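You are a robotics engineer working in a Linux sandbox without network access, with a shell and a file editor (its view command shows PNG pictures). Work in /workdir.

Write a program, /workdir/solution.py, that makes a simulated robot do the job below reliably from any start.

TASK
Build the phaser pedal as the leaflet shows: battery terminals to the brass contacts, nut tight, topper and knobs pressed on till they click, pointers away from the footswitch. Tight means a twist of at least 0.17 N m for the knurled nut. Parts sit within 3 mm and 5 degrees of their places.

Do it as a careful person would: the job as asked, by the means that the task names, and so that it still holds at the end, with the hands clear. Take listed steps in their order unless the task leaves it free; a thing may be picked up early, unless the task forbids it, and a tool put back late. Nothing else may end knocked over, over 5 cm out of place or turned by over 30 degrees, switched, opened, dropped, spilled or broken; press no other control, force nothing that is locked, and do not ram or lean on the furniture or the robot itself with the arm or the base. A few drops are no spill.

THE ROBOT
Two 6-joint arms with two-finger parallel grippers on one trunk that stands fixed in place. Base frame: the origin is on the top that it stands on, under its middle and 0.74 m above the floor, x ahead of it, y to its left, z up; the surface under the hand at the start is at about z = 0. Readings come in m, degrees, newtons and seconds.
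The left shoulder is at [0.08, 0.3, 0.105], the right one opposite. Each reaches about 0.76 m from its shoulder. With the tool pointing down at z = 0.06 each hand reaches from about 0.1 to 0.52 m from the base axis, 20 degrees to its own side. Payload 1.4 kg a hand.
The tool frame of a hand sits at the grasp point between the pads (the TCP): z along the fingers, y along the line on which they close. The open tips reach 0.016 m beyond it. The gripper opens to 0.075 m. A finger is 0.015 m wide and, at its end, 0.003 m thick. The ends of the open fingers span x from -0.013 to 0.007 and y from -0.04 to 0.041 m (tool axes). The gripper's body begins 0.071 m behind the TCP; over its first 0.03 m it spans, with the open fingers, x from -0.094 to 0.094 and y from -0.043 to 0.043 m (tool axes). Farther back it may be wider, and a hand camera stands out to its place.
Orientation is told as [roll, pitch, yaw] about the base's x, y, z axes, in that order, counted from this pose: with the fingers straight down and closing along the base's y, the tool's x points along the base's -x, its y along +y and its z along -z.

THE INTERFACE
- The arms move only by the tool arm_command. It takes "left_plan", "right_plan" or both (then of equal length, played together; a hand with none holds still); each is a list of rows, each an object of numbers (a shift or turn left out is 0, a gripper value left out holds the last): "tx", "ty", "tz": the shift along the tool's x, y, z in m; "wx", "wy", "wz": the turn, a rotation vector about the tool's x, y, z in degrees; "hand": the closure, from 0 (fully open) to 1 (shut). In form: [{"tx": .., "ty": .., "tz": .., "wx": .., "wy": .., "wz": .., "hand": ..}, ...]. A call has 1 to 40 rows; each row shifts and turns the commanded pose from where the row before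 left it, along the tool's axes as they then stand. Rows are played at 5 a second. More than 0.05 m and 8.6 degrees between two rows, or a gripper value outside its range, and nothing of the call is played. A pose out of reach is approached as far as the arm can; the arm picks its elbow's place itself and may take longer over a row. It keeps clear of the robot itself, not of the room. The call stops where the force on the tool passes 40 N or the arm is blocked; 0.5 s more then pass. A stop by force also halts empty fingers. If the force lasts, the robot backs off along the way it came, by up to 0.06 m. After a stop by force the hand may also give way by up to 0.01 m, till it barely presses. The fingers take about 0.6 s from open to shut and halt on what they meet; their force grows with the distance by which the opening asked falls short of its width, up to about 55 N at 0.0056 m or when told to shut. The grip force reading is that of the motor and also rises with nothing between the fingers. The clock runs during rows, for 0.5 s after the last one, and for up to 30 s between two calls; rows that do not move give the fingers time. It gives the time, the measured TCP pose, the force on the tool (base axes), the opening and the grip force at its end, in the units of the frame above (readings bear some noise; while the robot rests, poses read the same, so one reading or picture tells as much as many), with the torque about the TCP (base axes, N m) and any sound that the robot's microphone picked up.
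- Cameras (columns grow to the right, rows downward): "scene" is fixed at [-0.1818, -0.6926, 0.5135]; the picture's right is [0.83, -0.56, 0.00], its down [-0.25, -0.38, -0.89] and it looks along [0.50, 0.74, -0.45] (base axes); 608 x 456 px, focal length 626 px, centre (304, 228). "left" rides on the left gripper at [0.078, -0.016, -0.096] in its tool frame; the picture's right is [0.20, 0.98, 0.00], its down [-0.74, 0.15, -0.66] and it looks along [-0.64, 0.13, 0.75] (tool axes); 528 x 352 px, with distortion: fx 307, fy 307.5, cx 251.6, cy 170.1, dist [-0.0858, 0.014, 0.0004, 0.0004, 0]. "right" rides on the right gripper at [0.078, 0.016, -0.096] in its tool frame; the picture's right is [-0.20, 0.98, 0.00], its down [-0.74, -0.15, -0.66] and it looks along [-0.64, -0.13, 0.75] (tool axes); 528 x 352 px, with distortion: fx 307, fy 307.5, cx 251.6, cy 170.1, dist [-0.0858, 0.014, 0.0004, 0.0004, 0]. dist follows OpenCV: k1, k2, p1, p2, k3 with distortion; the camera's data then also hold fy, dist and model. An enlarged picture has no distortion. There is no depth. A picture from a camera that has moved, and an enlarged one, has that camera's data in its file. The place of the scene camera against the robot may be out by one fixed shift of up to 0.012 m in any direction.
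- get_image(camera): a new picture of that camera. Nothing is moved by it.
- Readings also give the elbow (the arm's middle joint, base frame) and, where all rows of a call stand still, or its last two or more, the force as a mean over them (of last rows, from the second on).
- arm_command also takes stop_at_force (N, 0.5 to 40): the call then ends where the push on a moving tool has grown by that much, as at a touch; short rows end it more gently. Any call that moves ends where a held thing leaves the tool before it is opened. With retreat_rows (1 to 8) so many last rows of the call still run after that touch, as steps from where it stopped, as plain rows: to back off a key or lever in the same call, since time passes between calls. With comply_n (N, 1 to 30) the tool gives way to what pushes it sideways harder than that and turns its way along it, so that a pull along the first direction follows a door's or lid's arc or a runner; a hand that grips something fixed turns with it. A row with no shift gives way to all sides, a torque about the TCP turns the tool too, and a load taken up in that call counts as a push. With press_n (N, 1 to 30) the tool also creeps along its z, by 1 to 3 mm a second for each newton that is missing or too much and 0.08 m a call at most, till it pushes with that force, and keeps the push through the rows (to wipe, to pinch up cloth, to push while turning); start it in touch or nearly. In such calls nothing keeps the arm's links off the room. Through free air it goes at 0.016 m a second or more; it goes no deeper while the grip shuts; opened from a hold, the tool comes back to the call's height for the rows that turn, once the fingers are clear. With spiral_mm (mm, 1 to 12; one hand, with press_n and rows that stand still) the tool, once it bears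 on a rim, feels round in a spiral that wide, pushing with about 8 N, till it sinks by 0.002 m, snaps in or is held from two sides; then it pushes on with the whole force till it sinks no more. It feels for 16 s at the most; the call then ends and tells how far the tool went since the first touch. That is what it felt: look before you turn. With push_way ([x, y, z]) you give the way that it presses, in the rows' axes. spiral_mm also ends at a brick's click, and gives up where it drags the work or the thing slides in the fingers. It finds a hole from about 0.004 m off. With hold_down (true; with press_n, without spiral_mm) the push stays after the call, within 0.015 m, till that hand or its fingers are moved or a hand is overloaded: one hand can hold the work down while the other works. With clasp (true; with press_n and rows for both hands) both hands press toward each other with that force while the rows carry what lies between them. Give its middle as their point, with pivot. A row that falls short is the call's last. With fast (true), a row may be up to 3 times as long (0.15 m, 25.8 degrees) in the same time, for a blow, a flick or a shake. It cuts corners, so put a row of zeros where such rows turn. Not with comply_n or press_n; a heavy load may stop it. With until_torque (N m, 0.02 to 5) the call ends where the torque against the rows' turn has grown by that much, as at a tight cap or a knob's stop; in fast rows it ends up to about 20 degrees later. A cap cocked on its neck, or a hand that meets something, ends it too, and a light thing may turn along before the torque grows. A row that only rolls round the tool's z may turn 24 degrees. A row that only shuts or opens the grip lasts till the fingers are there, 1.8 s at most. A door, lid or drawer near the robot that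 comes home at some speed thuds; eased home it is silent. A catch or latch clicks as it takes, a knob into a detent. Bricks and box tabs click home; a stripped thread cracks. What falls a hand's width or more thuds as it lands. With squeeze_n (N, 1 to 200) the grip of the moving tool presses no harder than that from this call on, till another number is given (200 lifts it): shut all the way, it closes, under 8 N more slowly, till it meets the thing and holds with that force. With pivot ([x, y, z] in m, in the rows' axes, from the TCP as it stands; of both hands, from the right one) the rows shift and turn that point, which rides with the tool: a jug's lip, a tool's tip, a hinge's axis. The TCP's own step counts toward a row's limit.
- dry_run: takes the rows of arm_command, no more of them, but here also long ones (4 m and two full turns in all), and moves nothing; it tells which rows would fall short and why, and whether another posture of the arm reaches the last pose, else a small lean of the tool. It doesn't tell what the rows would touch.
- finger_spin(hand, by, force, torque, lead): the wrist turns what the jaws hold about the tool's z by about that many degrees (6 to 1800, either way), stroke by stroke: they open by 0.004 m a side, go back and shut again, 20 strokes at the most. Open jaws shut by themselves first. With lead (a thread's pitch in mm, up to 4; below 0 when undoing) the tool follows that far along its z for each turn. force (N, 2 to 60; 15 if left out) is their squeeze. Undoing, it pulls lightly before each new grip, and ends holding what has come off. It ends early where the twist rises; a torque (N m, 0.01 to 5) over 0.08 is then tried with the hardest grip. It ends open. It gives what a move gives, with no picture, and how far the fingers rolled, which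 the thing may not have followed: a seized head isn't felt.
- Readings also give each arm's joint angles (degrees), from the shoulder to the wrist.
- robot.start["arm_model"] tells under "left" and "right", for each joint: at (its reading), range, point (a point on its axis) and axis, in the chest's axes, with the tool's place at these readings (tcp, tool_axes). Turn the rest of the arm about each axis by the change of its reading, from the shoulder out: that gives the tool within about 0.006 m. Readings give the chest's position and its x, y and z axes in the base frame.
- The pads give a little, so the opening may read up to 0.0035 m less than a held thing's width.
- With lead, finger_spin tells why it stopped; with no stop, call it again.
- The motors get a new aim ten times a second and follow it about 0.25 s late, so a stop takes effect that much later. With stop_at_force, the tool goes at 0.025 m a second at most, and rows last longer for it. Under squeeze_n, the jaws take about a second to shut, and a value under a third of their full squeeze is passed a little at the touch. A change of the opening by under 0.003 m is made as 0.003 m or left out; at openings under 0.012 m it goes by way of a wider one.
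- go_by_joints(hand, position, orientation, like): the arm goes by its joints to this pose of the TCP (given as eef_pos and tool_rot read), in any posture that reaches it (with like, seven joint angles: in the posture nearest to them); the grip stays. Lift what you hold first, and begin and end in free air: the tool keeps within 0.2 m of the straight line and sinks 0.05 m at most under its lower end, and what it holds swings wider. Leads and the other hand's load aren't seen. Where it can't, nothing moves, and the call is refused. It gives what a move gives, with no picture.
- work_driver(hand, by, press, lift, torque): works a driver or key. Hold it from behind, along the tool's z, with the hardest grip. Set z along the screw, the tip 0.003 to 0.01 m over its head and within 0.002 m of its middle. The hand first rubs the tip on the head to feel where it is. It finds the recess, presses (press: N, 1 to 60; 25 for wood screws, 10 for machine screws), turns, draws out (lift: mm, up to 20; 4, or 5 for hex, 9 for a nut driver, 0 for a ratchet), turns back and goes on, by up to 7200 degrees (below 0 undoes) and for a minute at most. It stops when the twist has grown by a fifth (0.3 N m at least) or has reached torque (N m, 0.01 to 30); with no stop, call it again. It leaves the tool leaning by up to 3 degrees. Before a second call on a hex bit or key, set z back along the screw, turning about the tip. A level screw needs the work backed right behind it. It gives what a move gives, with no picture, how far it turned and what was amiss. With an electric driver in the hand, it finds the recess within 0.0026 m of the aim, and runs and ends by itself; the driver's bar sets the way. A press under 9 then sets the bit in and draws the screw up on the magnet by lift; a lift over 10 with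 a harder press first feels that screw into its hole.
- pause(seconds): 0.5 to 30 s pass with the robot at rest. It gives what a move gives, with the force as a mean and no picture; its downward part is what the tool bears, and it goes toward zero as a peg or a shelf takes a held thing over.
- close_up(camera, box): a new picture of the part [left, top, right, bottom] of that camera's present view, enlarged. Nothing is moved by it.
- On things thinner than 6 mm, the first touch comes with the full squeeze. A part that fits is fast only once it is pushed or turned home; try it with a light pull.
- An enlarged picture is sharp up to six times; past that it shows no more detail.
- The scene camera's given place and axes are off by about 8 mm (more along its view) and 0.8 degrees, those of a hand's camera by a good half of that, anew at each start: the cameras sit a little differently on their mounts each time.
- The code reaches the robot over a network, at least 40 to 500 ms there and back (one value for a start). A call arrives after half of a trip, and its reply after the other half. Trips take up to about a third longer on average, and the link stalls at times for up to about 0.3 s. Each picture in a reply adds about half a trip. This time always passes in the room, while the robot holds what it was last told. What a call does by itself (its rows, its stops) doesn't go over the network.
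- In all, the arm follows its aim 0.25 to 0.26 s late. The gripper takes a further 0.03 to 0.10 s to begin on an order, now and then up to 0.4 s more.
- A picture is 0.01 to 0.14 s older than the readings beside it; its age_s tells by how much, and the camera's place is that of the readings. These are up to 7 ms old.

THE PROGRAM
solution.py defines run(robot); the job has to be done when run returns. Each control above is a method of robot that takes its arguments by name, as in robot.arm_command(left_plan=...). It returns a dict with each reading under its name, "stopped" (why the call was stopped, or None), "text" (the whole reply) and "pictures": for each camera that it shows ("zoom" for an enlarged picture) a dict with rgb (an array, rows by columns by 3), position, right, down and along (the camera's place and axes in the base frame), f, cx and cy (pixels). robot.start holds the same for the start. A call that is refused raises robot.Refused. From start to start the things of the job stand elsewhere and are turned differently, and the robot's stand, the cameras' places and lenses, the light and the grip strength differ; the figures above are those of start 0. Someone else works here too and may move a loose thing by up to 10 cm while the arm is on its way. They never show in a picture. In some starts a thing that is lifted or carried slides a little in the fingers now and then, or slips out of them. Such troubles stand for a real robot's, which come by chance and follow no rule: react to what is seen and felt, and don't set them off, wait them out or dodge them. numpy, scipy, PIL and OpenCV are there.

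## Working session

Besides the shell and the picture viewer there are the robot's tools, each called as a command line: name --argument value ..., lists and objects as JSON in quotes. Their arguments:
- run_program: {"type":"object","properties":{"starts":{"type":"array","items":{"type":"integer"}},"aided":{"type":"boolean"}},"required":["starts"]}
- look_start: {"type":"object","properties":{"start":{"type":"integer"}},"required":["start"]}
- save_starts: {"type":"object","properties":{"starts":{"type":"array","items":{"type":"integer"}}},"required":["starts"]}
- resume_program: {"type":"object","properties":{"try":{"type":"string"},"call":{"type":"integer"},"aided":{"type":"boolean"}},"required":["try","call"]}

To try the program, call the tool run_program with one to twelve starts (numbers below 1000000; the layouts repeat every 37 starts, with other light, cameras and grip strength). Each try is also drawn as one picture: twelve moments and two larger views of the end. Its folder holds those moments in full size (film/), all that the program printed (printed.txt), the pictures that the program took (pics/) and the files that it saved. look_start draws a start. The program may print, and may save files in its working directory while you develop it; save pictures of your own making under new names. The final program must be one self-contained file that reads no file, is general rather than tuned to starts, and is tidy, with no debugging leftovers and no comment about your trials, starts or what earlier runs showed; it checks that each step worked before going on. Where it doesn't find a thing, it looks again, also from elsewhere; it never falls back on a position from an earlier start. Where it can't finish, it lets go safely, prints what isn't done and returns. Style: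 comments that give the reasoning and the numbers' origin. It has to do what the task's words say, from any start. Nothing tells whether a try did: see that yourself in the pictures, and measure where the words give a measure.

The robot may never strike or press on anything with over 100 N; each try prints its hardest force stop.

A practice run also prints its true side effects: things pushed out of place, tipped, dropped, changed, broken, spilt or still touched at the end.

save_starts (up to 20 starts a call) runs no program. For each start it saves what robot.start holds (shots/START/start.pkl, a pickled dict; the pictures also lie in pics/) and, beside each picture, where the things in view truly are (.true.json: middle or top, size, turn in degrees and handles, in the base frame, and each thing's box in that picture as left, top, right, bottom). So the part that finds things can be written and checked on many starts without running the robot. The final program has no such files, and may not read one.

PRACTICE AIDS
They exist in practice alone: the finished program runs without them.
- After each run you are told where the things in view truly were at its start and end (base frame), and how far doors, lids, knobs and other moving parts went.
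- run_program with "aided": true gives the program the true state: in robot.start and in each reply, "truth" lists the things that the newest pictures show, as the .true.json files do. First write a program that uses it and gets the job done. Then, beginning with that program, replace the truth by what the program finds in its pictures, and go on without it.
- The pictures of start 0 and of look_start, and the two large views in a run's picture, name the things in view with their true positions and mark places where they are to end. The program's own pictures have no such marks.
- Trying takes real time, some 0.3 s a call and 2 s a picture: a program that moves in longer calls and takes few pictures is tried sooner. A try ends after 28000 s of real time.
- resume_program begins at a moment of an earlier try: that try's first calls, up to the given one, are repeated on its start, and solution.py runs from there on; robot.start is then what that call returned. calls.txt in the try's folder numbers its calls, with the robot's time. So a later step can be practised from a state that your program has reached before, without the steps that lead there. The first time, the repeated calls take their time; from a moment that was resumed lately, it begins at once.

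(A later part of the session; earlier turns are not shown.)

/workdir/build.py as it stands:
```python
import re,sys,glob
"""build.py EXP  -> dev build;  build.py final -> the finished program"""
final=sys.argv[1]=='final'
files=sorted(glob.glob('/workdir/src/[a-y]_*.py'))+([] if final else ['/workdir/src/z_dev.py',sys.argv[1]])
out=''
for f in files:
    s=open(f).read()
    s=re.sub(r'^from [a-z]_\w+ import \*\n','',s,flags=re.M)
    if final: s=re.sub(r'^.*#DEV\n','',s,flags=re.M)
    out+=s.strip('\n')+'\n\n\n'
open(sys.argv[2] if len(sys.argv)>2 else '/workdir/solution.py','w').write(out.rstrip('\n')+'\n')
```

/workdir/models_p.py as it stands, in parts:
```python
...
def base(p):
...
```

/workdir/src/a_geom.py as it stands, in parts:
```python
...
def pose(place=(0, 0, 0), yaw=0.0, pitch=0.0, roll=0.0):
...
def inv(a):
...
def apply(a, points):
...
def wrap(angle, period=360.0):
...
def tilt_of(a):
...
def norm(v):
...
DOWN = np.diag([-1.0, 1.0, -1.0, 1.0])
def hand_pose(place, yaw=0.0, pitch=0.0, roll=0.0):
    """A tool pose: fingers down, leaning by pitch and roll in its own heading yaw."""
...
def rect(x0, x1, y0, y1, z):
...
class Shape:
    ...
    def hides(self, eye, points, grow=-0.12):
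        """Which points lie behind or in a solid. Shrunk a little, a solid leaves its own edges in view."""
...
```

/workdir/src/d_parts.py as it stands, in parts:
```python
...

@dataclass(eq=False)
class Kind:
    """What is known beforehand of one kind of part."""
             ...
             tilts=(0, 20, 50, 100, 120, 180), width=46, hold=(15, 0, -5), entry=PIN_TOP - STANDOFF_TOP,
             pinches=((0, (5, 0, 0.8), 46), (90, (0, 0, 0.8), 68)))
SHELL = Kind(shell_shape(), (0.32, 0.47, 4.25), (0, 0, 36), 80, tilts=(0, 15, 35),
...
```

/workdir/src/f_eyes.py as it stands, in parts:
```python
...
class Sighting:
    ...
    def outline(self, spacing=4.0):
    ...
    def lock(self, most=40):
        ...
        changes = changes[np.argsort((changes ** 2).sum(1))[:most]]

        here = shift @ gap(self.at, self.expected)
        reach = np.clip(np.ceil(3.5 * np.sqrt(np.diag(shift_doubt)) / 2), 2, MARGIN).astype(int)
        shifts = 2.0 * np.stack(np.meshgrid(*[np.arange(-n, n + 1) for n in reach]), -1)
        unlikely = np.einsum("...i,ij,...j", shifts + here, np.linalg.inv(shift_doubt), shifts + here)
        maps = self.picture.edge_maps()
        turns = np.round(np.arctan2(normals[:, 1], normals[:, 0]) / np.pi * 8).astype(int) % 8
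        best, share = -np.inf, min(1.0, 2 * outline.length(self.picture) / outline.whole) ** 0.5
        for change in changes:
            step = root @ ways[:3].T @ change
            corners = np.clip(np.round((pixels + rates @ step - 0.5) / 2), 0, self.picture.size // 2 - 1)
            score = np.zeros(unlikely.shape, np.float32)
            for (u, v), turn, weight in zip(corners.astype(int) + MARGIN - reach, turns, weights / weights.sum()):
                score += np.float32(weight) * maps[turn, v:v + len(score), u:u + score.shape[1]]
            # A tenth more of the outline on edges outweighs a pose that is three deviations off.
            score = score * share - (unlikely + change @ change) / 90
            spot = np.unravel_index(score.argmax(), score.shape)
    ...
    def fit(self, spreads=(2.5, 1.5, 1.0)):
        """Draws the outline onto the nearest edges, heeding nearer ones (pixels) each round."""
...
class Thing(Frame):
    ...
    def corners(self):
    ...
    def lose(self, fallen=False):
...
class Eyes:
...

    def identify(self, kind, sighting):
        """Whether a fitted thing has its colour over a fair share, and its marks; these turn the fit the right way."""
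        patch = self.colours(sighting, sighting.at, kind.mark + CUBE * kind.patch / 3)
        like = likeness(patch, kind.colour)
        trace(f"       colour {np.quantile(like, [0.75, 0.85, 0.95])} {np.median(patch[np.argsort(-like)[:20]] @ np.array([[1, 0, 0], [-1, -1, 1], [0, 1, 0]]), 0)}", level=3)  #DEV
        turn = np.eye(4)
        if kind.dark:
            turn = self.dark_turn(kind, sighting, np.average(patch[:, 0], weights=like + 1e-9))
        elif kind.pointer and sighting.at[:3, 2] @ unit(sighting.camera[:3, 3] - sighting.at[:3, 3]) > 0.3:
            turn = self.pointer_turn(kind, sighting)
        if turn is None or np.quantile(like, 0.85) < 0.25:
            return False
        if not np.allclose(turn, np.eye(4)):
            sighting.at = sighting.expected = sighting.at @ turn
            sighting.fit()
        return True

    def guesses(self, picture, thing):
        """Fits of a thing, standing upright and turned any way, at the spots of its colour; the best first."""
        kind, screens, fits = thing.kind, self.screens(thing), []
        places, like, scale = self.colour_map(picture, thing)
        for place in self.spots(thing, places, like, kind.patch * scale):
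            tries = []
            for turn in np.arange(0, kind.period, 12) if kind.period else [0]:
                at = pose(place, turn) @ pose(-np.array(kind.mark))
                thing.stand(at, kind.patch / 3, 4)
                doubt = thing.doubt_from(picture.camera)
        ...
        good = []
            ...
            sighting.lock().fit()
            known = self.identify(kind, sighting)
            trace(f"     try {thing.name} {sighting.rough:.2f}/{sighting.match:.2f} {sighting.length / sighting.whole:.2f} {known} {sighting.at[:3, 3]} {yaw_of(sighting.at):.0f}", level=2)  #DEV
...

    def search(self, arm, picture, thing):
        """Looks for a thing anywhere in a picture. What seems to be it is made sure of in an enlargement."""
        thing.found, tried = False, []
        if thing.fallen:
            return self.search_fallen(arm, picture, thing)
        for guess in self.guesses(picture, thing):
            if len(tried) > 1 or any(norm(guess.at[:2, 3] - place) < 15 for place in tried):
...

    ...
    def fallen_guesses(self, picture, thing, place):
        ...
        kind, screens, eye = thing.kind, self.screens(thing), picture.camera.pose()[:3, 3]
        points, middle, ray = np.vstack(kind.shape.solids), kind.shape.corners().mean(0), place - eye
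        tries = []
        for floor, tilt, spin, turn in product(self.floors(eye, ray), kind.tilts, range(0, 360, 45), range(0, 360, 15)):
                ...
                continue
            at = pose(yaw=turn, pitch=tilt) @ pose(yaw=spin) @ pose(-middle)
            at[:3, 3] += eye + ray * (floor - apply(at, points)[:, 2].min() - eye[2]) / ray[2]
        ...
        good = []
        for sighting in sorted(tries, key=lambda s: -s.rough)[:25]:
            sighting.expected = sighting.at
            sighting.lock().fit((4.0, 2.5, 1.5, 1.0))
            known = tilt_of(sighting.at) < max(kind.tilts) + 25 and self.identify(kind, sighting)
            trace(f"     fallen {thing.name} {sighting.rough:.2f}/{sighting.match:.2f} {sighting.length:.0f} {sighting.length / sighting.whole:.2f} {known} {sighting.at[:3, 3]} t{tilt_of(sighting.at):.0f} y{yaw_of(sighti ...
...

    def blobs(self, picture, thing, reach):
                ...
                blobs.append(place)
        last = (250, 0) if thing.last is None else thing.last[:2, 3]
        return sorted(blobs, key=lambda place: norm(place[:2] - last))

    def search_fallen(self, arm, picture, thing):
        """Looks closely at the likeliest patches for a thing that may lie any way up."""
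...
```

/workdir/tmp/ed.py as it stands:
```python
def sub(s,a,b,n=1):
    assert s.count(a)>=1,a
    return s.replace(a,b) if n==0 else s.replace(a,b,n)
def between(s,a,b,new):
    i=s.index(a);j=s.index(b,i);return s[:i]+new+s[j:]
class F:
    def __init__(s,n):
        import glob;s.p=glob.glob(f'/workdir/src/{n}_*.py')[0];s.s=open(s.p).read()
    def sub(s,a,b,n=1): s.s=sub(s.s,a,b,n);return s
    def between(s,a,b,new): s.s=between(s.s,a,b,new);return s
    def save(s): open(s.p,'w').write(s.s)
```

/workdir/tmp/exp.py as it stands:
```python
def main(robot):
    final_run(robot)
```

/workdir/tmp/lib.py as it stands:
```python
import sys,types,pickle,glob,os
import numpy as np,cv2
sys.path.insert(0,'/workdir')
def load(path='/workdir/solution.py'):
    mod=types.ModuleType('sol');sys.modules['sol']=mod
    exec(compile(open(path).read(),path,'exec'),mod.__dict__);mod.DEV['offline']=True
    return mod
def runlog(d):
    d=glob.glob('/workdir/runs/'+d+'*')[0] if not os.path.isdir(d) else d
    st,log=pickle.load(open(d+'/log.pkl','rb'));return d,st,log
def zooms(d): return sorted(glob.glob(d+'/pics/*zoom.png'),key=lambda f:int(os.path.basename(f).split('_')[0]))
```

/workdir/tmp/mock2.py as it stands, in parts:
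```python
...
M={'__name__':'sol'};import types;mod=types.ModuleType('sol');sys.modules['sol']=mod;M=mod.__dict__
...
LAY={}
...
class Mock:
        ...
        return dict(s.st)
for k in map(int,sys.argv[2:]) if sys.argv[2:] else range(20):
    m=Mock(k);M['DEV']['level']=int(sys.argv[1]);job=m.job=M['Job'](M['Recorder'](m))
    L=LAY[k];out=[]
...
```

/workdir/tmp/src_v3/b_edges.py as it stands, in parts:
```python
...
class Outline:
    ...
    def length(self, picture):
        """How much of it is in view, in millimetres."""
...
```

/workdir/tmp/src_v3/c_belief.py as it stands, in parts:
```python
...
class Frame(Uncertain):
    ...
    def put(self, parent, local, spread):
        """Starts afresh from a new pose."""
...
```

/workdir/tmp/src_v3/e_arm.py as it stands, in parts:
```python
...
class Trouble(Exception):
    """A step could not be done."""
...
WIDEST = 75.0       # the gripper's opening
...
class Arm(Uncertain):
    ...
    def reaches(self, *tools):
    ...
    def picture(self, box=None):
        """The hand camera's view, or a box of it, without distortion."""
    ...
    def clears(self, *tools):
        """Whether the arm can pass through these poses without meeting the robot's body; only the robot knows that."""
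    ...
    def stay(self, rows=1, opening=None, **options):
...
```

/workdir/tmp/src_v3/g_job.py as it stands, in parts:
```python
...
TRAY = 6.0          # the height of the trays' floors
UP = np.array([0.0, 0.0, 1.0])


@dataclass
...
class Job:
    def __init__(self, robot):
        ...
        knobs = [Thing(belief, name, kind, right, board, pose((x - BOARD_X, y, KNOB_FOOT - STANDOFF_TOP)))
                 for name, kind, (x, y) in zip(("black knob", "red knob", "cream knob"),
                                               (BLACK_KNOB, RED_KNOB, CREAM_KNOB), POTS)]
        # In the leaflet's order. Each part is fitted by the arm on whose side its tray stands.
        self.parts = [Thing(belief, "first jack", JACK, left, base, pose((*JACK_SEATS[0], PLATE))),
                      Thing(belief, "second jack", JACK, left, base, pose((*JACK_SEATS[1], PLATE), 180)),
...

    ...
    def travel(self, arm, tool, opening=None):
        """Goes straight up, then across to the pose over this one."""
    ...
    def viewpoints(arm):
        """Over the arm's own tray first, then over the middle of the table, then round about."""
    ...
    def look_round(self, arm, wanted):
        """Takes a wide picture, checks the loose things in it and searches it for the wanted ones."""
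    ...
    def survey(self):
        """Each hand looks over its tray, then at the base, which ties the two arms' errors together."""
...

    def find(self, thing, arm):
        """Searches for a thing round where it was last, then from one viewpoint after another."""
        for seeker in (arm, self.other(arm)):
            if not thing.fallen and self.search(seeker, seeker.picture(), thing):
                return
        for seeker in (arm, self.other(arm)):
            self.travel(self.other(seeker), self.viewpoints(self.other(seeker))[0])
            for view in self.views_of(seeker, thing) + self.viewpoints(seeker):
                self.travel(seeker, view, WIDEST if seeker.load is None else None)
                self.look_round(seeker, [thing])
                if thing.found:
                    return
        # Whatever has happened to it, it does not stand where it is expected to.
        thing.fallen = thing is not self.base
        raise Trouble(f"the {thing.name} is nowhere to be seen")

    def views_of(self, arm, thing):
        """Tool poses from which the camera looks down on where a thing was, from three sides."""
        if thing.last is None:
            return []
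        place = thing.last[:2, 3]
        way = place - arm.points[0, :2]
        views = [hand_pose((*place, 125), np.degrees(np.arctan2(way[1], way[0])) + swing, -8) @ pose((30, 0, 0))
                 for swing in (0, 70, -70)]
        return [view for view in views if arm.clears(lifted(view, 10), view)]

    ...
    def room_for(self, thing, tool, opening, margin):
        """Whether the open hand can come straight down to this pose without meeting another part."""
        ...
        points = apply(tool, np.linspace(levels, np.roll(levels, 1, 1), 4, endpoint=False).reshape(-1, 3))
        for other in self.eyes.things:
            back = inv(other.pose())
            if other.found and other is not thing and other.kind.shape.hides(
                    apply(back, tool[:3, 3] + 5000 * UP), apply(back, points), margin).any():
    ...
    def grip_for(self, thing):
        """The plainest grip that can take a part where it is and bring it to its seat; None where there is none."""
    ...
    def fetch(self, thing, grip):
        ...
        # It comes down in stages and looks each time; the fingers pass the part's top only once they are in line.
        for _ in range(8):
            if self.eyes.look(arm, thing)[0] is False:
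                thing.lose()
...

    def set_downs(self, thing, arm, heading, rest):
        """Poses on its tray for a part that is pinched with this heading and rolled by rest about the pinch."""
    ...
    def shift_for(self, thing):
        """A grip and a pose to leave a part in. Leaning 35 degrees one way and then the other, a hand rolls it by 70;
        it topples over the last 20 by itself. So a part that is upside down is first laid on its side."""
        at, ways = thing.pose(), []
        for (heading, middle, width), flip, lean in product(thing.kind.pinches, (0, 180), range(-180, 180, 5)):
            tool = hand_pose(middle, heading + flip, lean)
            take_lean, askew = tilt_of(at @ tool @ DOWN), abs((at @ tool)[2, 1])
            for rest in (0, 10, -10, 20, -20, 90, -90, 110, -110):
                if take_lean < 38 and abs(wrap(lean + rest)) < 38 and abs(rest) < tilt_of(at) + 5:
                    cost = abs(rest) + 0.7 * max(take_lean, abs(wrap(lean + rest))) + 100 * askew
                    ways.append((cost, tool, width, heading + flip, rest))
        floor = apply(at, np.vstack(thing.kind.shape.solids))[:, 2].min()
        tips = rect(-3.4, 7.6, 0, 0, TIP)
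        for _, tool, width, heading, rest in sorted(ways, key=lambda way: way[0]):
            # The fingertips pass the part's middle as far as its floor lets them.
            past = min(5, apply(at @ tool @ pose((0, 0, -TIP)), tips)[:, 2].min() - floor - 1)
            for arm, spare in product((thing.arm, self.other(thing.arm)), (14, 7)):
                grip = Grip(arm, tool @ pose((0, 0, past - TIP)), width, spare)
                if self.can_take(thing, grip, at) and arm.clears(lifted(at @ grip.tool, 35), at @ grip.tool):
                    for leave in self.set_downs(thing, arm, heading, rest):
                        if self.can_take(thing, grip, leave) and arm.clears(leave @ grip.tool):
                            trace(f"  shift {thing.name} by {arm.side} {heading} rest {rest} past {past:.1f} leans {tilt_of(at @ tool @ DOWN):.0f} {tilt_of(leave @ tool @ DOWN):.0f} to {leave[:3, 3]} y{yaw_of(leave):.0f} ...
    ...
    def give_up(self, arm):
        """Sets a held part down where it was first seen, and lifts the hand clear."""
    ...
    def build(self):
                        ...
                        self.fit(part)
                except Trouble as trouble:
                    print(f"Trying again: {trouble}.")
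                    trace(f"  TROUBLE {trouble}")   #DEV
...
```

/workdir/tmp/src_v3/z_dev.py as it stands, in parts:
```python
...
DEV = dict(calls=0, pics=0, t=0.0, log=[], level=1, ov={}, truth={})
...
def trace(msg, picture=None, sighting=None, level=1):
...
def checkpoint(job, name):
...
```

```bash
cd /workdir/tmp; cat > e2.py <<'EOF'
from ed import *
f=F('f')
f.sub('''        best, share = -np.inf, min(1.0, 2 * outline.length(self.picture) / outline.whole) ** 0.5
''','''        self.length = outline.length(self.picture)
        best, share = -np.inf, min(1.0, 2 * self.length / outline.whole) ** 0.5
''')
f.sub('''        points, middle, ray = np.vstack(kind.shape.solids), kind.shape.corners().mean(0), place - eye
''','''        points, ray = np.vstack(kind.shape.solids), place - eye
''')
f.sub('''pose(yaw=turn, pitch=tilt) @ pose(yaw=spin) @ pose(-middle)''','''pose(yaw=turn, pitch=tilt) @ pose(yaw=spin) @ pose(-np.array(kind.mark))''')
f.sub('''        for sighting in sorted(tries, key=lambda s: -s.rough)[:25]:
''','''        # Seen edge-on, a part has a short outline, which matches by chance more easily.
        for sighting in sorted(tries, key=lambda s: -s.rough * s.length ** 0.5)[:25]:
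''')
f.save()
EOF
python3 e2.py; cd ..; python3 build.py tmp/exp.py; cd tmp; python3 fal.py 033_start43 97 battery 56,57,58,59,60,63,64 1;  python3 fal.py 033_start53 169 shell 97,98,99 1;python3 fal.py 033_start47 143 board 84,85,86,87,88,89,90,91,92 1;  python3 fal.py 033_start47 143 board 85 3 2>&1 | head -9
```

```text
56 f 280 spots [array([307., 200.]), array([304., -36.])]
   0.46/0.72 [295.4  201.92  36.64] t164 y-129 1.9s
57 f 885 spots [array([307., 201.])]
58 f 813 spots [array([307., 201.])]
59 f 280 spots [array([306., 197.])]
   0.48/0.84 [305.42 198.85  19.66] t177 y-125 1.8s
60 f 921 spots [array([306., 198.])]
   0.50/0.82 [305.05 196.93  22.26] t177 y-126 3.8s
63 f 280 spots [array([305., 197.])]
64 f 889 spots [array([305., 197.])]
   0.50/0.79 [305.06 198.9   21.89] t177 y-125 4.5s
97 f 280 spots [array([ 270., -157.])]
   0.44/0.84 [ 298.71 -154.93    4.58] t1 y-4 3.8s
98 f 394 spots [array([ 274., -157.])]
   0.45/0.84 [ 298.87 -155.08    4.48] t1 y-4 4.1s
99 f 283 spots [array([ 270., -158.])]
   0.44/0.85 [ 298.82 -155.07    4.57] t1 y-4 3.6s
84 f 280 spots [array([296., 112.]), array([295., 131.])]
85 f 280 spots [array([294., 128.])]
86 f 280 spots [array([274., 126.])]
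87 f 640 spots [array([274., 127.])]
   0.47/0.78 [278.74 127.57  30.03] t104 y79 6.8s
88 f 280 spots [array([294., 138.]), array([297.,  96.])]
89 f 280 spots [array([294., 132.]), array([ 430., -324.])]
90 f 280 spots [array([292., 114.])]
91 f 280 spots []
92 f 280 spots [array([297., 145.])]
85 f 280 spots [array([294., 128.])]
143   0.0        colour [0.06 0.13 0.73] [-0.   -0.37  4.51]
143   0.0      fallen circuit board 0.38/0.65 667 1.00 False [277.66 125.81  30.81] t104 y82
143   0.0        colour [0.1  0.62 0.86] [-0.09 -0.41  4.68]
143   0.0      fallen circuit board 0.34/0.54 454 1.00 True [278.25 124.47  44.77] t124 y-75
143   0.0        colour [0.06 0.13 0.72] [-0.   -0.37  4.51]
143   0.0      fallen circuit board 0.36/0.66 670 1.00 False [277.6  125.75  30.94] t104 y80
143   0.0        colour [0.06 0.14 0.72] [-0.   -0.37  4.51]
143   0.0      fallen circuit board 0.38/0.66 670 1.00 False [277.57 125.71  30.96] t104 y81
```

```bash
cd /workdir; python3 - <<'EOF'
import json,glob,collections
names=collections.Counter()
for k in range(20):
    seen={}
    for f in glob.glob(f'shots/{k}/pics/*.true.json')+glob.glob(f'shots/{k}/*.true.json'):
        j=json.load(open(f));j=j if isinstance(j,list) else j.get('things',j)
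        for t in j:
            if t['name'] not in ('pedal base','pedal jack','block battery','phaser circuit board','pedal shell','knurled nut','footswitch topper','pointer knob'):
                seen[t['name']+str([round(1000*v) for v in t['centre'][:2]])]=t
    print(k,' | '.join(f"{n} {[round(1000*v) for v in t['size']]} y{t['yaw']:.0f}" for n,t in seen.items())[:420])
EOF
```

```text
Traceback (most recent call last):
  File "<stdin>", line 10, in <module>
  File "<stdin>", line 10, in <genexpr>
KeyError: 'size'
```

```bash
cd /workdir; python3 - <<'EOF'
import json,glob,collections
for k in range(0,20,2):
    seen={}
    for f in glob.glob(f'shots/{k}/pics/*.true.json')+glob.glob(f'shots/{k}/*.true.json'):
        j=json.load(open(f));j=j if isinstance(j,list) else j.get('things',j)
        for t in j:
            if t['name'] not in ('pedal base','pedal jack','block battery','phaser circuit board','pedal shell','knurled nut','footswitch topper','pointer knob'):
                seen[t['name'][:14]+str([round(1000*v) for v in t.get('centre',[0,0])[:3]])]=t
    print(k,' | '.join(f"{n} {[round(1000*v) for v in t.get('size',[])]} y{t.get('yaw',0):.0f}" for n,t in seen.items())[:520])
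EOF
```

```text
0 teal band t-sh[463, -321, 32] [] y0 | pedal leaflet[531, 249, 133] [420, 193, 265] y-94 | pedal hardware[240, -235, 5] [180, 200, 9] y-90 | pedal electron[238, 193, 8] [170, 200, 15] y-86 | kitchen scale[230, 700, 149] [170, 220, 18] y-90
2 teal band t-sh[513, -321, 32] [] y0 | pedal hardware[297, -241, 5] [180, 200, 9] y-88 | pedal electron[286, 185, 8] [170, 200, 15] y-102 | pedal leaflet[593, 253, 133] [420, 193, 265] y-88 | kitchen scale [194, 645, 159] [] y0
4 teal band t-sh[513, -271, 32] [] y0 | pedal electron[286, 228, 8] [170, 200, 15] y-91 | pedal hardware[295, -200, 5] [180, 200, 9] y-93 | pedal leaflet[587, 295, 133] [420, 193, 265] y-93
6 teal band t-sh[513, -321, 32] [] y0 | pedal hardware[298, -242, 5] [180, 200, 9] y-95 | pedal leaflet[570, 256, 133] [420, 193, 265] y-88 | pedal electron[290, 179, 8] [170, 200, 15] y-90 | toaster browni[422, 700, 178] [] y0
8 teal band t-sh[513, -271, 32] [] y0 | pedal electron[309, 231, 8] [170, 200, 15] y-88 | pedal hardware[289, -190, 5] [180, 200, 9] y-89 | pedal leaflet[596, 305, 133] [420, 193, 265] y-89
10 teal band t-sh[513, -321, 32] [] y0 | pedal hardware[299, -248, 5] [180, 200, 9] y-90 | pedal leaflet[577, 254, 133] [420, 193, 265] y-88 | pedal electron[295, 179, 8] [170, 200, 15] y-100 | kitchen scale[280, 700, 149] [170, 220, 18] y-90
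12 teal band t-sh[463, -321, 32] [] y0 | pedal leaflet[516, 254, 133] [420, 193, 265] y-88 | pedal hardware[240, -235, 5] [180, 200, 9] y-90 | pedal electron[251, 185, 8] [170, 200, 15] y-80 | kitchen scale[230, 700, 149] [170, 220, 18] y-90
14 teal band t-sh[463, -271, 32] [] y0 | pedal leaflet[517, 302, 133] [420, 193, 265] y-96 | pedal electron[249, 228, 8] [170, 200, 15] y-103 | pedal hardware[248, -198, 5] [180, 200, 9] y-91
16 teal band t-sh[513, -271, 32] [] y0 | pedal electron[291, 234, 8] [170, 200, 15] y-89 | pedal leaflet[573, 290, 133] [420, 193, 265] y-90 | pedal hardware[299, -186, 5] [180, 200, 9] y-92
18 teal band t-sh[463, -271, 32] [] y0 | pedal leaflet[520, 296, 133] [420, 193, 265] y-92 | pedal electron[251, 229, 8] [170, 200, 15] y-77 | pedal hardware[242, -191, 5] [180, 200, 9] y-96 | lantern pane[313, 355, -217] [69, 3, 54] y-90 | lantern pane[261, 355, -217] [69, 3, 54] y-90 | lantern glass [235, 355, -240] [280, 210, 20] y-90
```

View /workdir/runs/033_start47/film.png

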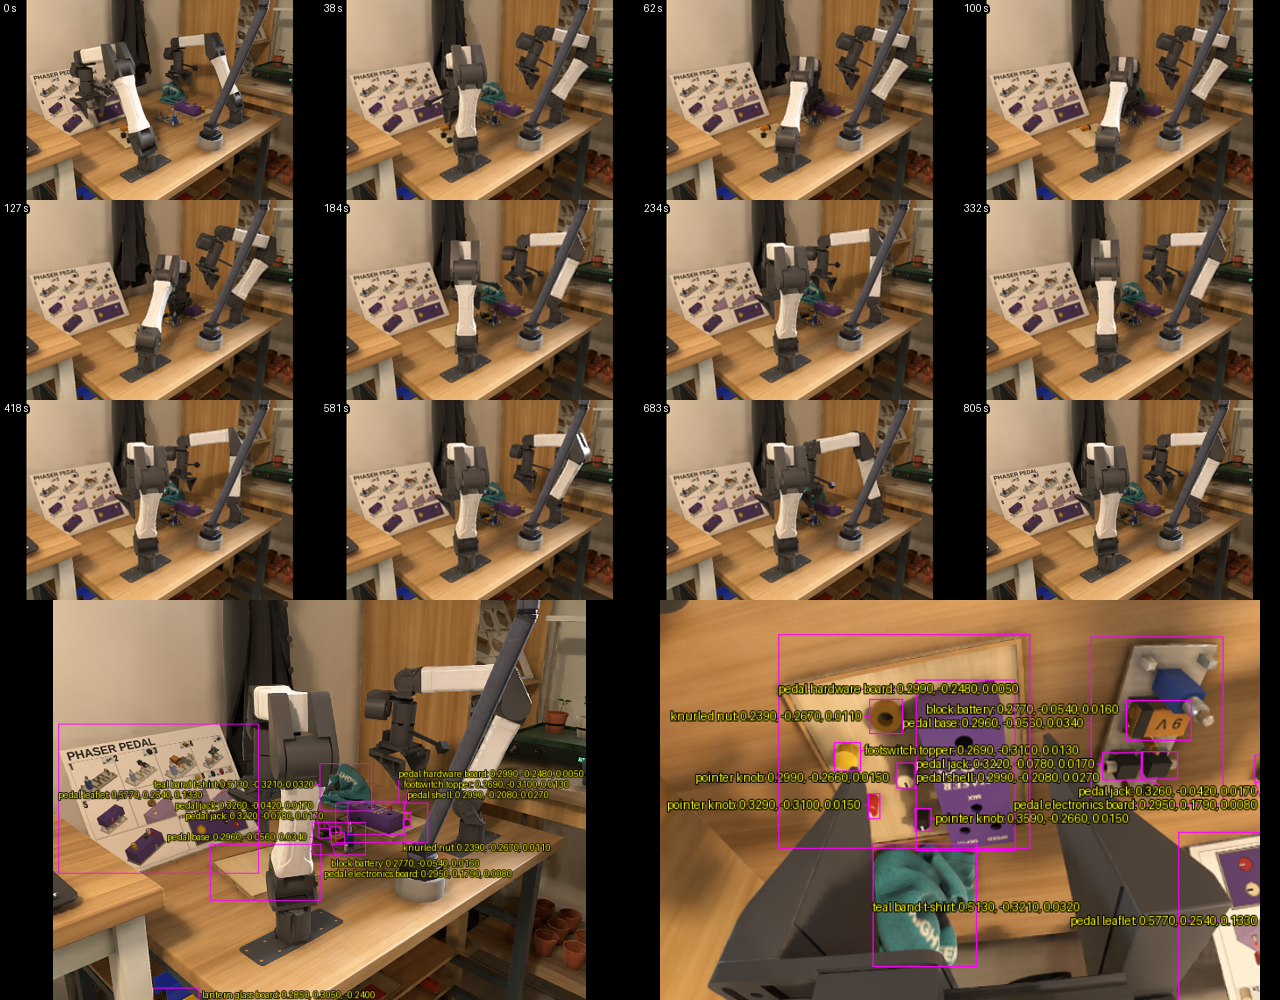

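```bash
cd /workdir/tmp; cat > e2.py <<'EOF'
from ed import *
d=F('d')
d.sub("pinches=((0, (5, 0, 0.8), 46), (90, (0, 0, 0.8), 68)))","pinches=((0, (14.5, 0, 0.8), 46), (90, (0, 0, 0.8), 68)))").save()
f=F('f')
f.sub('''    def identify(self, kind, sighting):
        """Whether a fitted thing has its colour over a fair share, and its marks; these turn the fit the right way."""''','''    def identify(self, kind, sighting, share):
        """Whether a fitted thing has its colour over some share, and its marks; these turn the fit the right way."""''')
f.sub("np.quantile(like, 0.85) < 0.25","np.quantile(like, 1 - share) < 0.25")
f.sub("known = self.identify(kind, sighting)","known = self.identify(kind, sighting, 0.15)")
f.sub("+ 25 and self.identify(kind, sighting)","+ 25 and self.identify(kind, sighting, 0.06)")
f.sub('''        thing.found, tried = False, []
        if thing.fallen:
            return self.search_fallen(arm, picture, thing)
        for guess in''','''        thing.found, tried = False, []
        if thing.fallen:
            return self.search_fallen(arm, picture, thing)
        for guess in''')
f.sub('''        last = (250, 0) if thing.last is None else thing.last[:2, 3]
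        return sorted(blobs, key=lambda place: norm(place[:2] - last))
''','''        if thing.last is None:
            return blobs
        # What falls on a tray bounces a few centimetres, and someone may move it by ten.
        ways = {norm(place[:2] - thing.last[:2, 3]): place for place in blobs}
        return [ways[way] for way in sorted(ways) if way < 250]
''')
f.save()
g=F('g')
g.between('    def find(self','    def views_of','''    def find(self, thing, arm):
        """Searches for a thing round where it was last, then from one viewpoint after another."""
        for seeker in (arm, self.other(arm)):
            if not thing.fallen and self.search(seeker, seeker.picture(), thing):
                return
        for seeker in (arm, self.other(arm)):
            self.travel(self.other(seeker), self.viewpoints(self.other(seeker))[0])
            for count, view in enumerate(self.views_of(seeker, thing) + self.viewpoints(seeker)):
                self.travel(seeker, view, WIDEST if seeker.load is None else None)
                self.look_round(seeker, [thing])
                if thing.found:
                    return
                # A part that a few views do not show standing may have been knocked over.
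                thing.fallen = thing.fallen or (count > 2 and thing is not self.base)
        raise Missing(f"the {thing.name} is nowhere to be seen")

''')
g.sub('''@dataclass
class Grip:''','''class Missing(Exception):
    """A thing was not found from any viewpoint, so that another try is of no use."""


@dataclass
class Grip:''')
g.sub('''        for other in self.eyes.things:
            back = inv(other.pose())
''','''        # The leaflet's foot is some 180 mm beyond the pedal's middle, and it leans back by 35 degrees.
        reach = np.vstack([points, apply(tool, CAMERA_BOX)]) @ (1, 0, -0.7)
        if reach.max() > self.base.home[0, 3] + 160:
            return False
        for other in self.eyes.things:
            back = inv(other.pose())
''')
g.sub('''UP = np.array([0.0, 0.0, 1.0])
''','''UP = np.array([0.0, 0.0, 1.0])
CAMERA_BOX = rect(60, 100, -35, 35, -90)    # the front of a hand's camera, in the tool's axes
''')
g.between('''        """A grip and a pose to leave a part in.''','''        floor = apply(at''','''        """A grip and a pose to leave a part in. Leaning 35 degrees one way and then the other, a hand rolls it by 70;
        it topples the rest of the way by itself. So a part that is upside down is first laid on its side."""
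        at, ways = thing.pose(), []
        for (heading, middle, width), flip, lean in product(thing.kind.pinches, (0, 180), range(-180, 180, 5)):
            tool = hand_pose(middle, heading + flip, lean)
            take_lean, askew = tilt_of(at @ tool @ DOWN), abs((at @ tool)[2, 1])
            if take_lean > 38:      # any more, and the gripper's body comes too near the table
                continue
            # Let go at less than this roll, a part falls upright; at more, on to its side.
            length, _, height = np.ptp(apply(pose(yaw=-heading), np.vstack(thing.kind.shape.solids)), axis=0)
            tipping = np.degrees(np.arctan2(length, height))
            for rest in wrap(np.arange(-35, 36, 5) - lean):
                if abs(rest) < tipping - 10 or (abs(abs(rest) - 90) < 80 - tipping and tilt_of(at) > 60):
                    fall = abs(wrap(rest, 90)) if abs(rest) > tipping else abs(rest)
                    cost = 100 * (abs(rest) > tipping) + fall + 0.7 * max(take_lean, abs(wrap(lean + rest))) + 100 * askew
                    ways.append((cost, tool, width, heading + flip, rest, abs(rest) < tipping))
''')
g.sub("for _, tool, width, heading, rest in sorted(ways","for _, tool, width, heading, rest, upright in sorted(ways")
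g.sub("self.set_downs(thing, arm, heading, rest):\n                        if","self.set_downs(thing, arm, heading, rest, upright):\n                        if")
g.sub("def set_downs(self, thing, arm, heading, rest):","def set_downs(self, thing, arm, heading, rest, upright):")
g.sub("if abs(rest) < 45 else \\","if upright else \\")
g.sub("            for _ in range(8):\n                try:","            for _ in range(12):\n                try:")
g.save()
h=F('h')
h.sub('''    except Trouble as trouble:
        print(f"Stopped''','''    except (Trouble, Missing) as trouble:
        print(f"Stopped''').save()
EOF
python3 e2.py; cat > expd.py <<'EOF'
DROPS = {'battery': 3, 'circuit board': 3}
LAST = 4


def main(robot):
    job = Job(robot)
    rng = np.random.default_rng(int(abs(robot.start['left_eef_pos'][2]) * 1e6) + 1)
    plain = Job.insert

    def insert(self, thing):
        arm = thing.arm
        if DROPS.get(thing.name, 0) <= 0:
            return plain(self, thing)
        DROPS[thing.name] -= 1
        homes = np.mean([p.home[:2, 3] for p in self.parts if p.arm is arm and p.home is not None], axis=0)
        for _ in range(50):
            place = (thing.home[:2, 3] + homes) / 2 + rng.normal(0, 8, 2)
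            tool = hand_pose((*place, 110), rng.uniform(-100, 60), rng.uniform(-35, 35), rng.uniform(-30, 30))
            if arm.reaches(tool) and self.room_for(thing, tool, 60, 0) and arm.clears(tool):
                break
        self.travel(arm, tool)
        arm.load = None
        thing.lose(fallen=True)
        arm.stay(3, opening=WIDEST)
        arm.stay(3)
        raise Trouble(f'DROPPED {thing.name}')
    Job.insert = insert
    job.survey()
    for part in job.parts[:LAST]:
        for _ in range(24):
            try:
                for arm in job.arms:
                    if arm.load is not None and job.base.found:
                        job.give_up(arm)
                if not part.done:
                    job.fit(part)
            except Trouble as trouble:
                trace(f"TROUBLE {trouble}")
                checkpoint(job, 'trouble')
                if 'no hand' in str(trouble):
                    DEV['nohand'] = DEV.get('nohand', 0) + 1
                    if DEV['nohand'] > 2:
                        return
        if not part.done:
            return
EOF
cd ..; python3 build.py tmp/exp.py; python3 tmp/mock2.py 0 | cut -c1-200 | head -22
```

```text
0 471 162 first -90/0/14 | secon 90/0/14 | batte -90/0/14 | circu 0/0/14 | shell 0/0/14 | nut 0/0/14 | toppe 0/0/14 | black 0/0/14 | red k 0/0/14 | cream 0/0/14
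1 409 134 first -90/0/14 | secon 90/0/14 | batte -90/0/14 | circu 0/0/14 | shell 0/0/14 | nut 0/0/14 | toppe 0/0/14 | black 0/0/14
2 463 162 first -90/0/14 | secon 90/0/14 | batte -90/0/14 | circu 0/0/14 | shell 0/0/14 | nut 0/0/14 | toppe 0/0/14 | black 0/0/14 | red k 0/0/14 | cream 0/0/14
3 408 134 first -90/0/14 | secon 90/0/14 | batte -90/0/14 | circu 0/0/14 | shell 0/0/14 | nut 0/0/14 | toppe 0/0/14 | black 0/0/14
4 468 162 first -90/0/14 | secon 90/0/14 | batte -90/0/14 | circu 0/0/14 | shell 0/0/14 | nut 0/0/14 | toppe 0/0/14 | black 0/0/14 | red k 0/0/14 | cream 0/0/14
5 465 162 first -90/0/14 | secon 90/0/14 | batte -90/0/14 | circu 0/0/14 | shell 0/0/14 | nut 0/0/14 | toppe 0/0/14 | black 0/0/14 | red k 0/0/14 | cream 0/0/14
6 469 162 first -90/0/14 | secon 90/0/14 | batte -90/0/14 | circu 0/0/14 | shell 0/0/14 | nut 0/0/14 | toppe 0/0/14 | black 0/0/14 | red k 0/0/14 | cream 0/0/14
7 463 162 first -90/-5/14 | secon 90/0/14 | batte -90/-5/14 | circu 0/0/14 | shell 0/0/14 | nut 0/0/14 | toppe 0/0/14 | black 0/0/14 | red k 0/0/14 | cream 0/0/14
8 466 162 first -90/0/14 | secon 90/0/14 | batte -90/0/14 | circu 0/-5/14 | shell 0/0/14 | nut 0/0/14 | toppe 0/0/14 | black 0/0/14 | red k 0/0/14 | cream 0/0/14
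9 472 162 first -90/0/14 | secon 90/0/14 | batte -90/0/14 | circu 0/0/14 | shell 0/0/14 | nut 0/0/14 | toppe 0/0/14 | black 0/0/14 | red k 0/0/14 | cream 0/0/14
10 466 162 first -90/-5/14 | secon 90/0/14 | batte -90/0/14 | circu 0/-5/14 | shell 0/0/14 | nut 0/0/14 | toppe 0/0/14 | black 0/0/14 | red k 0/0/14 | cream 0/0/14
11 408 134 first -90/0/14 | secon 90/0/14 | batte -90/0/14 | circu 0/0/14 | shell 0/0/14 | nut 0/0/14 | black 0/0/14 | red k 0/0/14
12 469 162 first -90/0/14 | secon 90/0/14 | batte -90/0/14 | circu 0/0/14 | shell 0/0/14 | nut 0/0/14 | toppe 0/0/14 | black 0/0/14 | red k 0/0/14 | cream 0/0/14
13 344 106 first -90/0/14 | secon 90/0/14 | batte -90/0/14 | circu 0/0/14 | shell 0/0/14 | nut 0/0/14
14 468 162 first -90/0/14 | secon 90/0/14 | batte -90/0/14 | circu 0/0/14 | shell 0/0/14 | nut 0/0/14 | toppe 0/0/14 | black 0/0/14 | red k 0/0/14 | cream 0/0/14
15 468 162 first -90/0/14 | secon 90/0/14 | batte -90/0/14 | circu 0/0/14 | shell 0/0/14 | nut 0/0/14 | toppe 0/0/14 | black 0/0/14 | red k 0/0/14 | cream 0/0/14
16 405 134 first -90/0/14 | secon 90/0/14 | batte -90/0/14 | circu 0/0/14 | shell 0/0/14 | nut 0/0/14 | toppe 0/0/14 | black 0/0/14
17 466 162 first -90/0/14 | secon 90/0/14 | batte -90/0/14 | circu 0/-5/14 | shell 0/0/14 | nut 0/0/14 | toppe 0/0/14 | black 0/0/14 | red k 0/0/14 | cream 0/0/14
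18 348 106 first -90/0/14 | secon 90/0/14 | batte -90/0/14 | circu 0/0/14 | shell 0/0/14 | nut 0/0/14
19 464 162 first -90/0/14 | secon 90/0/14 | batte -90/0/14 | circu 0/0/14 | shell 0/0/14 | nut 0/0/14 | toppe 0/0/14 | black 0/0/14 | red k 0/0/14 | cream 0/0/14
```

```bash
cd /workdir; cat > tmp/mock3.py <<'EOF'
import sys,time
src=open('/workdir/tmp/mock2.py').read();exec(src[:src.index('for k in map(int')])
rng=np.random.default_rng(int(sys.argv[1]));M['DEV']['level']=0
RESTS={'battery':[(0,0),(90,90),(90,270),(180,0),(90,0)],'circuit board':[(0,0),(102,90),(102,270),(120,0),(180,0)],'first jack':[(0,0),(90,0),(90,90)],'red knob':[(90,0),(180,0)],'topper':[(90,0),(180,0)],'nut':[(90,0)],'shell':[(0,0)]}
import collections;res=collections.defaultdict(list)
for it in range(int(sys.argv[2])):
    k=rng.choice([0,2,4,5,6,7,8,9,10,12,14,15,17,19])
    m=Mock(k);job=m.job=M['Job'](M['Recorder'](m));L=list(LAY[k])
    for t in job.eyes.things:
        n=t.name.split()[-1];c=[x for x in L if x[0]==n];L.remove(c[0]);t.put(None,pose((c[0][1][0]*1000,c[0][1][1]*1000,t.kind.stands[0]),c[0][2]+(0 if n in('nut','topper') else 90)),np.ones(6));t.found=True;t.home=t.pose()
    name=rng.choice(sys.argv[3].split(','));name=[n for n in RESTS if name in n][0];th=[t for t in job.parts if t.name==name][0]
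    for p in job.parts[:job.parts.index(th)]: p.put(p.on,p.seat,np.ones(6));p.done=True
    tilt,spin=RESTS[name][rng.integers(len(RESTS[name]))];pts=np.vstack(th.kind.shape.solids);mid=th.kind.shape.corners().mean(0)
    for _ in range(99):
        at=pose((*(th.home[:2,3]+rng.normal(0,20,2)),0),rng.uniform(0,360),tilt)@pose(yaw=spin)@pose(-mid);at=M['lifted'](at,6-M['apply'](at,pts)[:,2].min());w=M['apply'](at,pts)
        if all(not o.kind.shape.hides(M['apply'](M['inv'](o.pose()),w.mean(0)+[0,0,5000]),M['apply'](M['inv'](o.pose()),np.c_[w[:,:2],w[:,2]*0+7]),3).any() for o in job.eyes.things if o is not th): break
    t0=time.time();steps=[]
    for n in range(5):
        th.put(None,at,np.ones(6));th.found=True
        if job.grip_for(th): steps.append('ok');break
        try: g,leave=job.shift_for(th)
        except M['Trouble']: steps.append(f'FAIL@{at[:2,3].round()}');break
        t=M['tilt_of'](leave);steps.append(f'{g.arm.side[0]}{t:.0f}')
        new=0 if t<62 else (102 if 'board' in name else 90)
        ax=np.cross([0,0,1],leave[:3,2]);at=M['nudge'](leave,np.r_[0,0,0,ax/(np.linalg.norm(ax)+1e-9)*(new-t)]);at=M['lifted'](at,6-M['apply'](at,pts)[:,2].min())
    res[name,tilt,spin%180].append('>'.join(steps)+(f'({time.time()-t0:.0f}s)' if time.time()-t0>8 else ''))
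for k in sorted(res): print(k,dict(collections.Counter(res[k])))
EOF
timeout 550 python3 tmp/mock3.py 1 120 battery,board
```

```text
('battery', 0, 0) {'ok': 9, 'l0>ok': 5}
('battery', 90, 0) {'r20>ok': 1, 'l40>ok': 2, 'l20>ok': 5, 'l45>ok': 1}
('battery', 90, 90) {'l20>ok': 17, 'l40>ok': 3, 'l30>ok': 4, 'l35>ok': 4}
('battery', 180, 0) {'l110>l20>ok': 13, 'FAIL@[389. 150.]': 1, 'l110>l30>ok': 2, 'FAIL@[390. 246.]': 1}
('circuit board', 0, 0) {'ok': 9, 'l0>ok': 1}
('circuit board', 102, 90) {'l30>ok': 18, 'l40>ok': 1, 'l35>ok': 3, 'r30>ok': 1}
('circuit board', 120, 0) {'l50>ok': 8, 'r50>ok': 1}
('circuit board', 180, 0) {'l110>l30>ok': 9, 'r110>l30>ok': 1}
```

```bash
cd /workdir/tmp; cat > e2.py <<'EOF'
from ed import *
g=F('g')
g.between('''            for rest in wrap(np.arange(-35''','''        floor = apply(at''','''            for leave_lean in range(-35, 36, 5):
                rest = wrap(leave_lean - lean)
                quarters = int(abs(rest) > tipping) + int(abs(rest) > 180 - tipping)
                fall = abs(abs(rest) - 90 * quarters)
                if fall < (90 - tipping if quarters == 1 else tipping) - 10 and 90 * quarters < tilt_of(at) + 30:
                    cost = 100 * quarters + fall + 0.7 * max(take_lean, abs(leave_lean)) + 100 * askew
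                    ways.append((cost, tool, width, heading + flip, rest, quarters == 0))
''')
g.sub("# Let go at less than this roll, a part falls upright; at more, on to its side.","# Let go at less than this roll, a part falls upright; at more, on its side. 10 degrees are for safety.")
g.save()
EOF
python3 e2.py; cd ..; python3 build.py tmp/exp.py; timeout 550 python3 tmp/mock3.py 1 120 battery,board;  python3 build.py tmp/expd.py
```

```text
('battery', 0, 0) {'ok': 9, 'l0>ok': 5}
('battery', 90, 0) {'r20>ok': 1, 'l40>ok': 2, 'l20>ok': 5, 'l45>ok': 1}
('battery', 90, 90) {'l20>ok': 17, 'l40>ok': 3, 'l30>ok': 4, 'l35>ok': 4}
('battery', 180, 0) {'l110>l20>ok': 13, 'FAIL@[389. 150.](14s)': 1, 'l110>l30>ok': 2, 'l180>l110>l20>ok': 1}
('circuit board', 0, 0) {'ok': 9, 'l0>ok': 1}
('circuit board', 102, 90) {'l30>ok': 18, 'l40>ok': 1, 'l35>ok': 3, 'r30>ok': 1}
('circuit board', 120, 0) {'l50>ok': 8, 'r50>ok': 1}
('circuit board', 180, 0) {'l110>l30>ok': 9, 'r110>l30>ok': 1}
```

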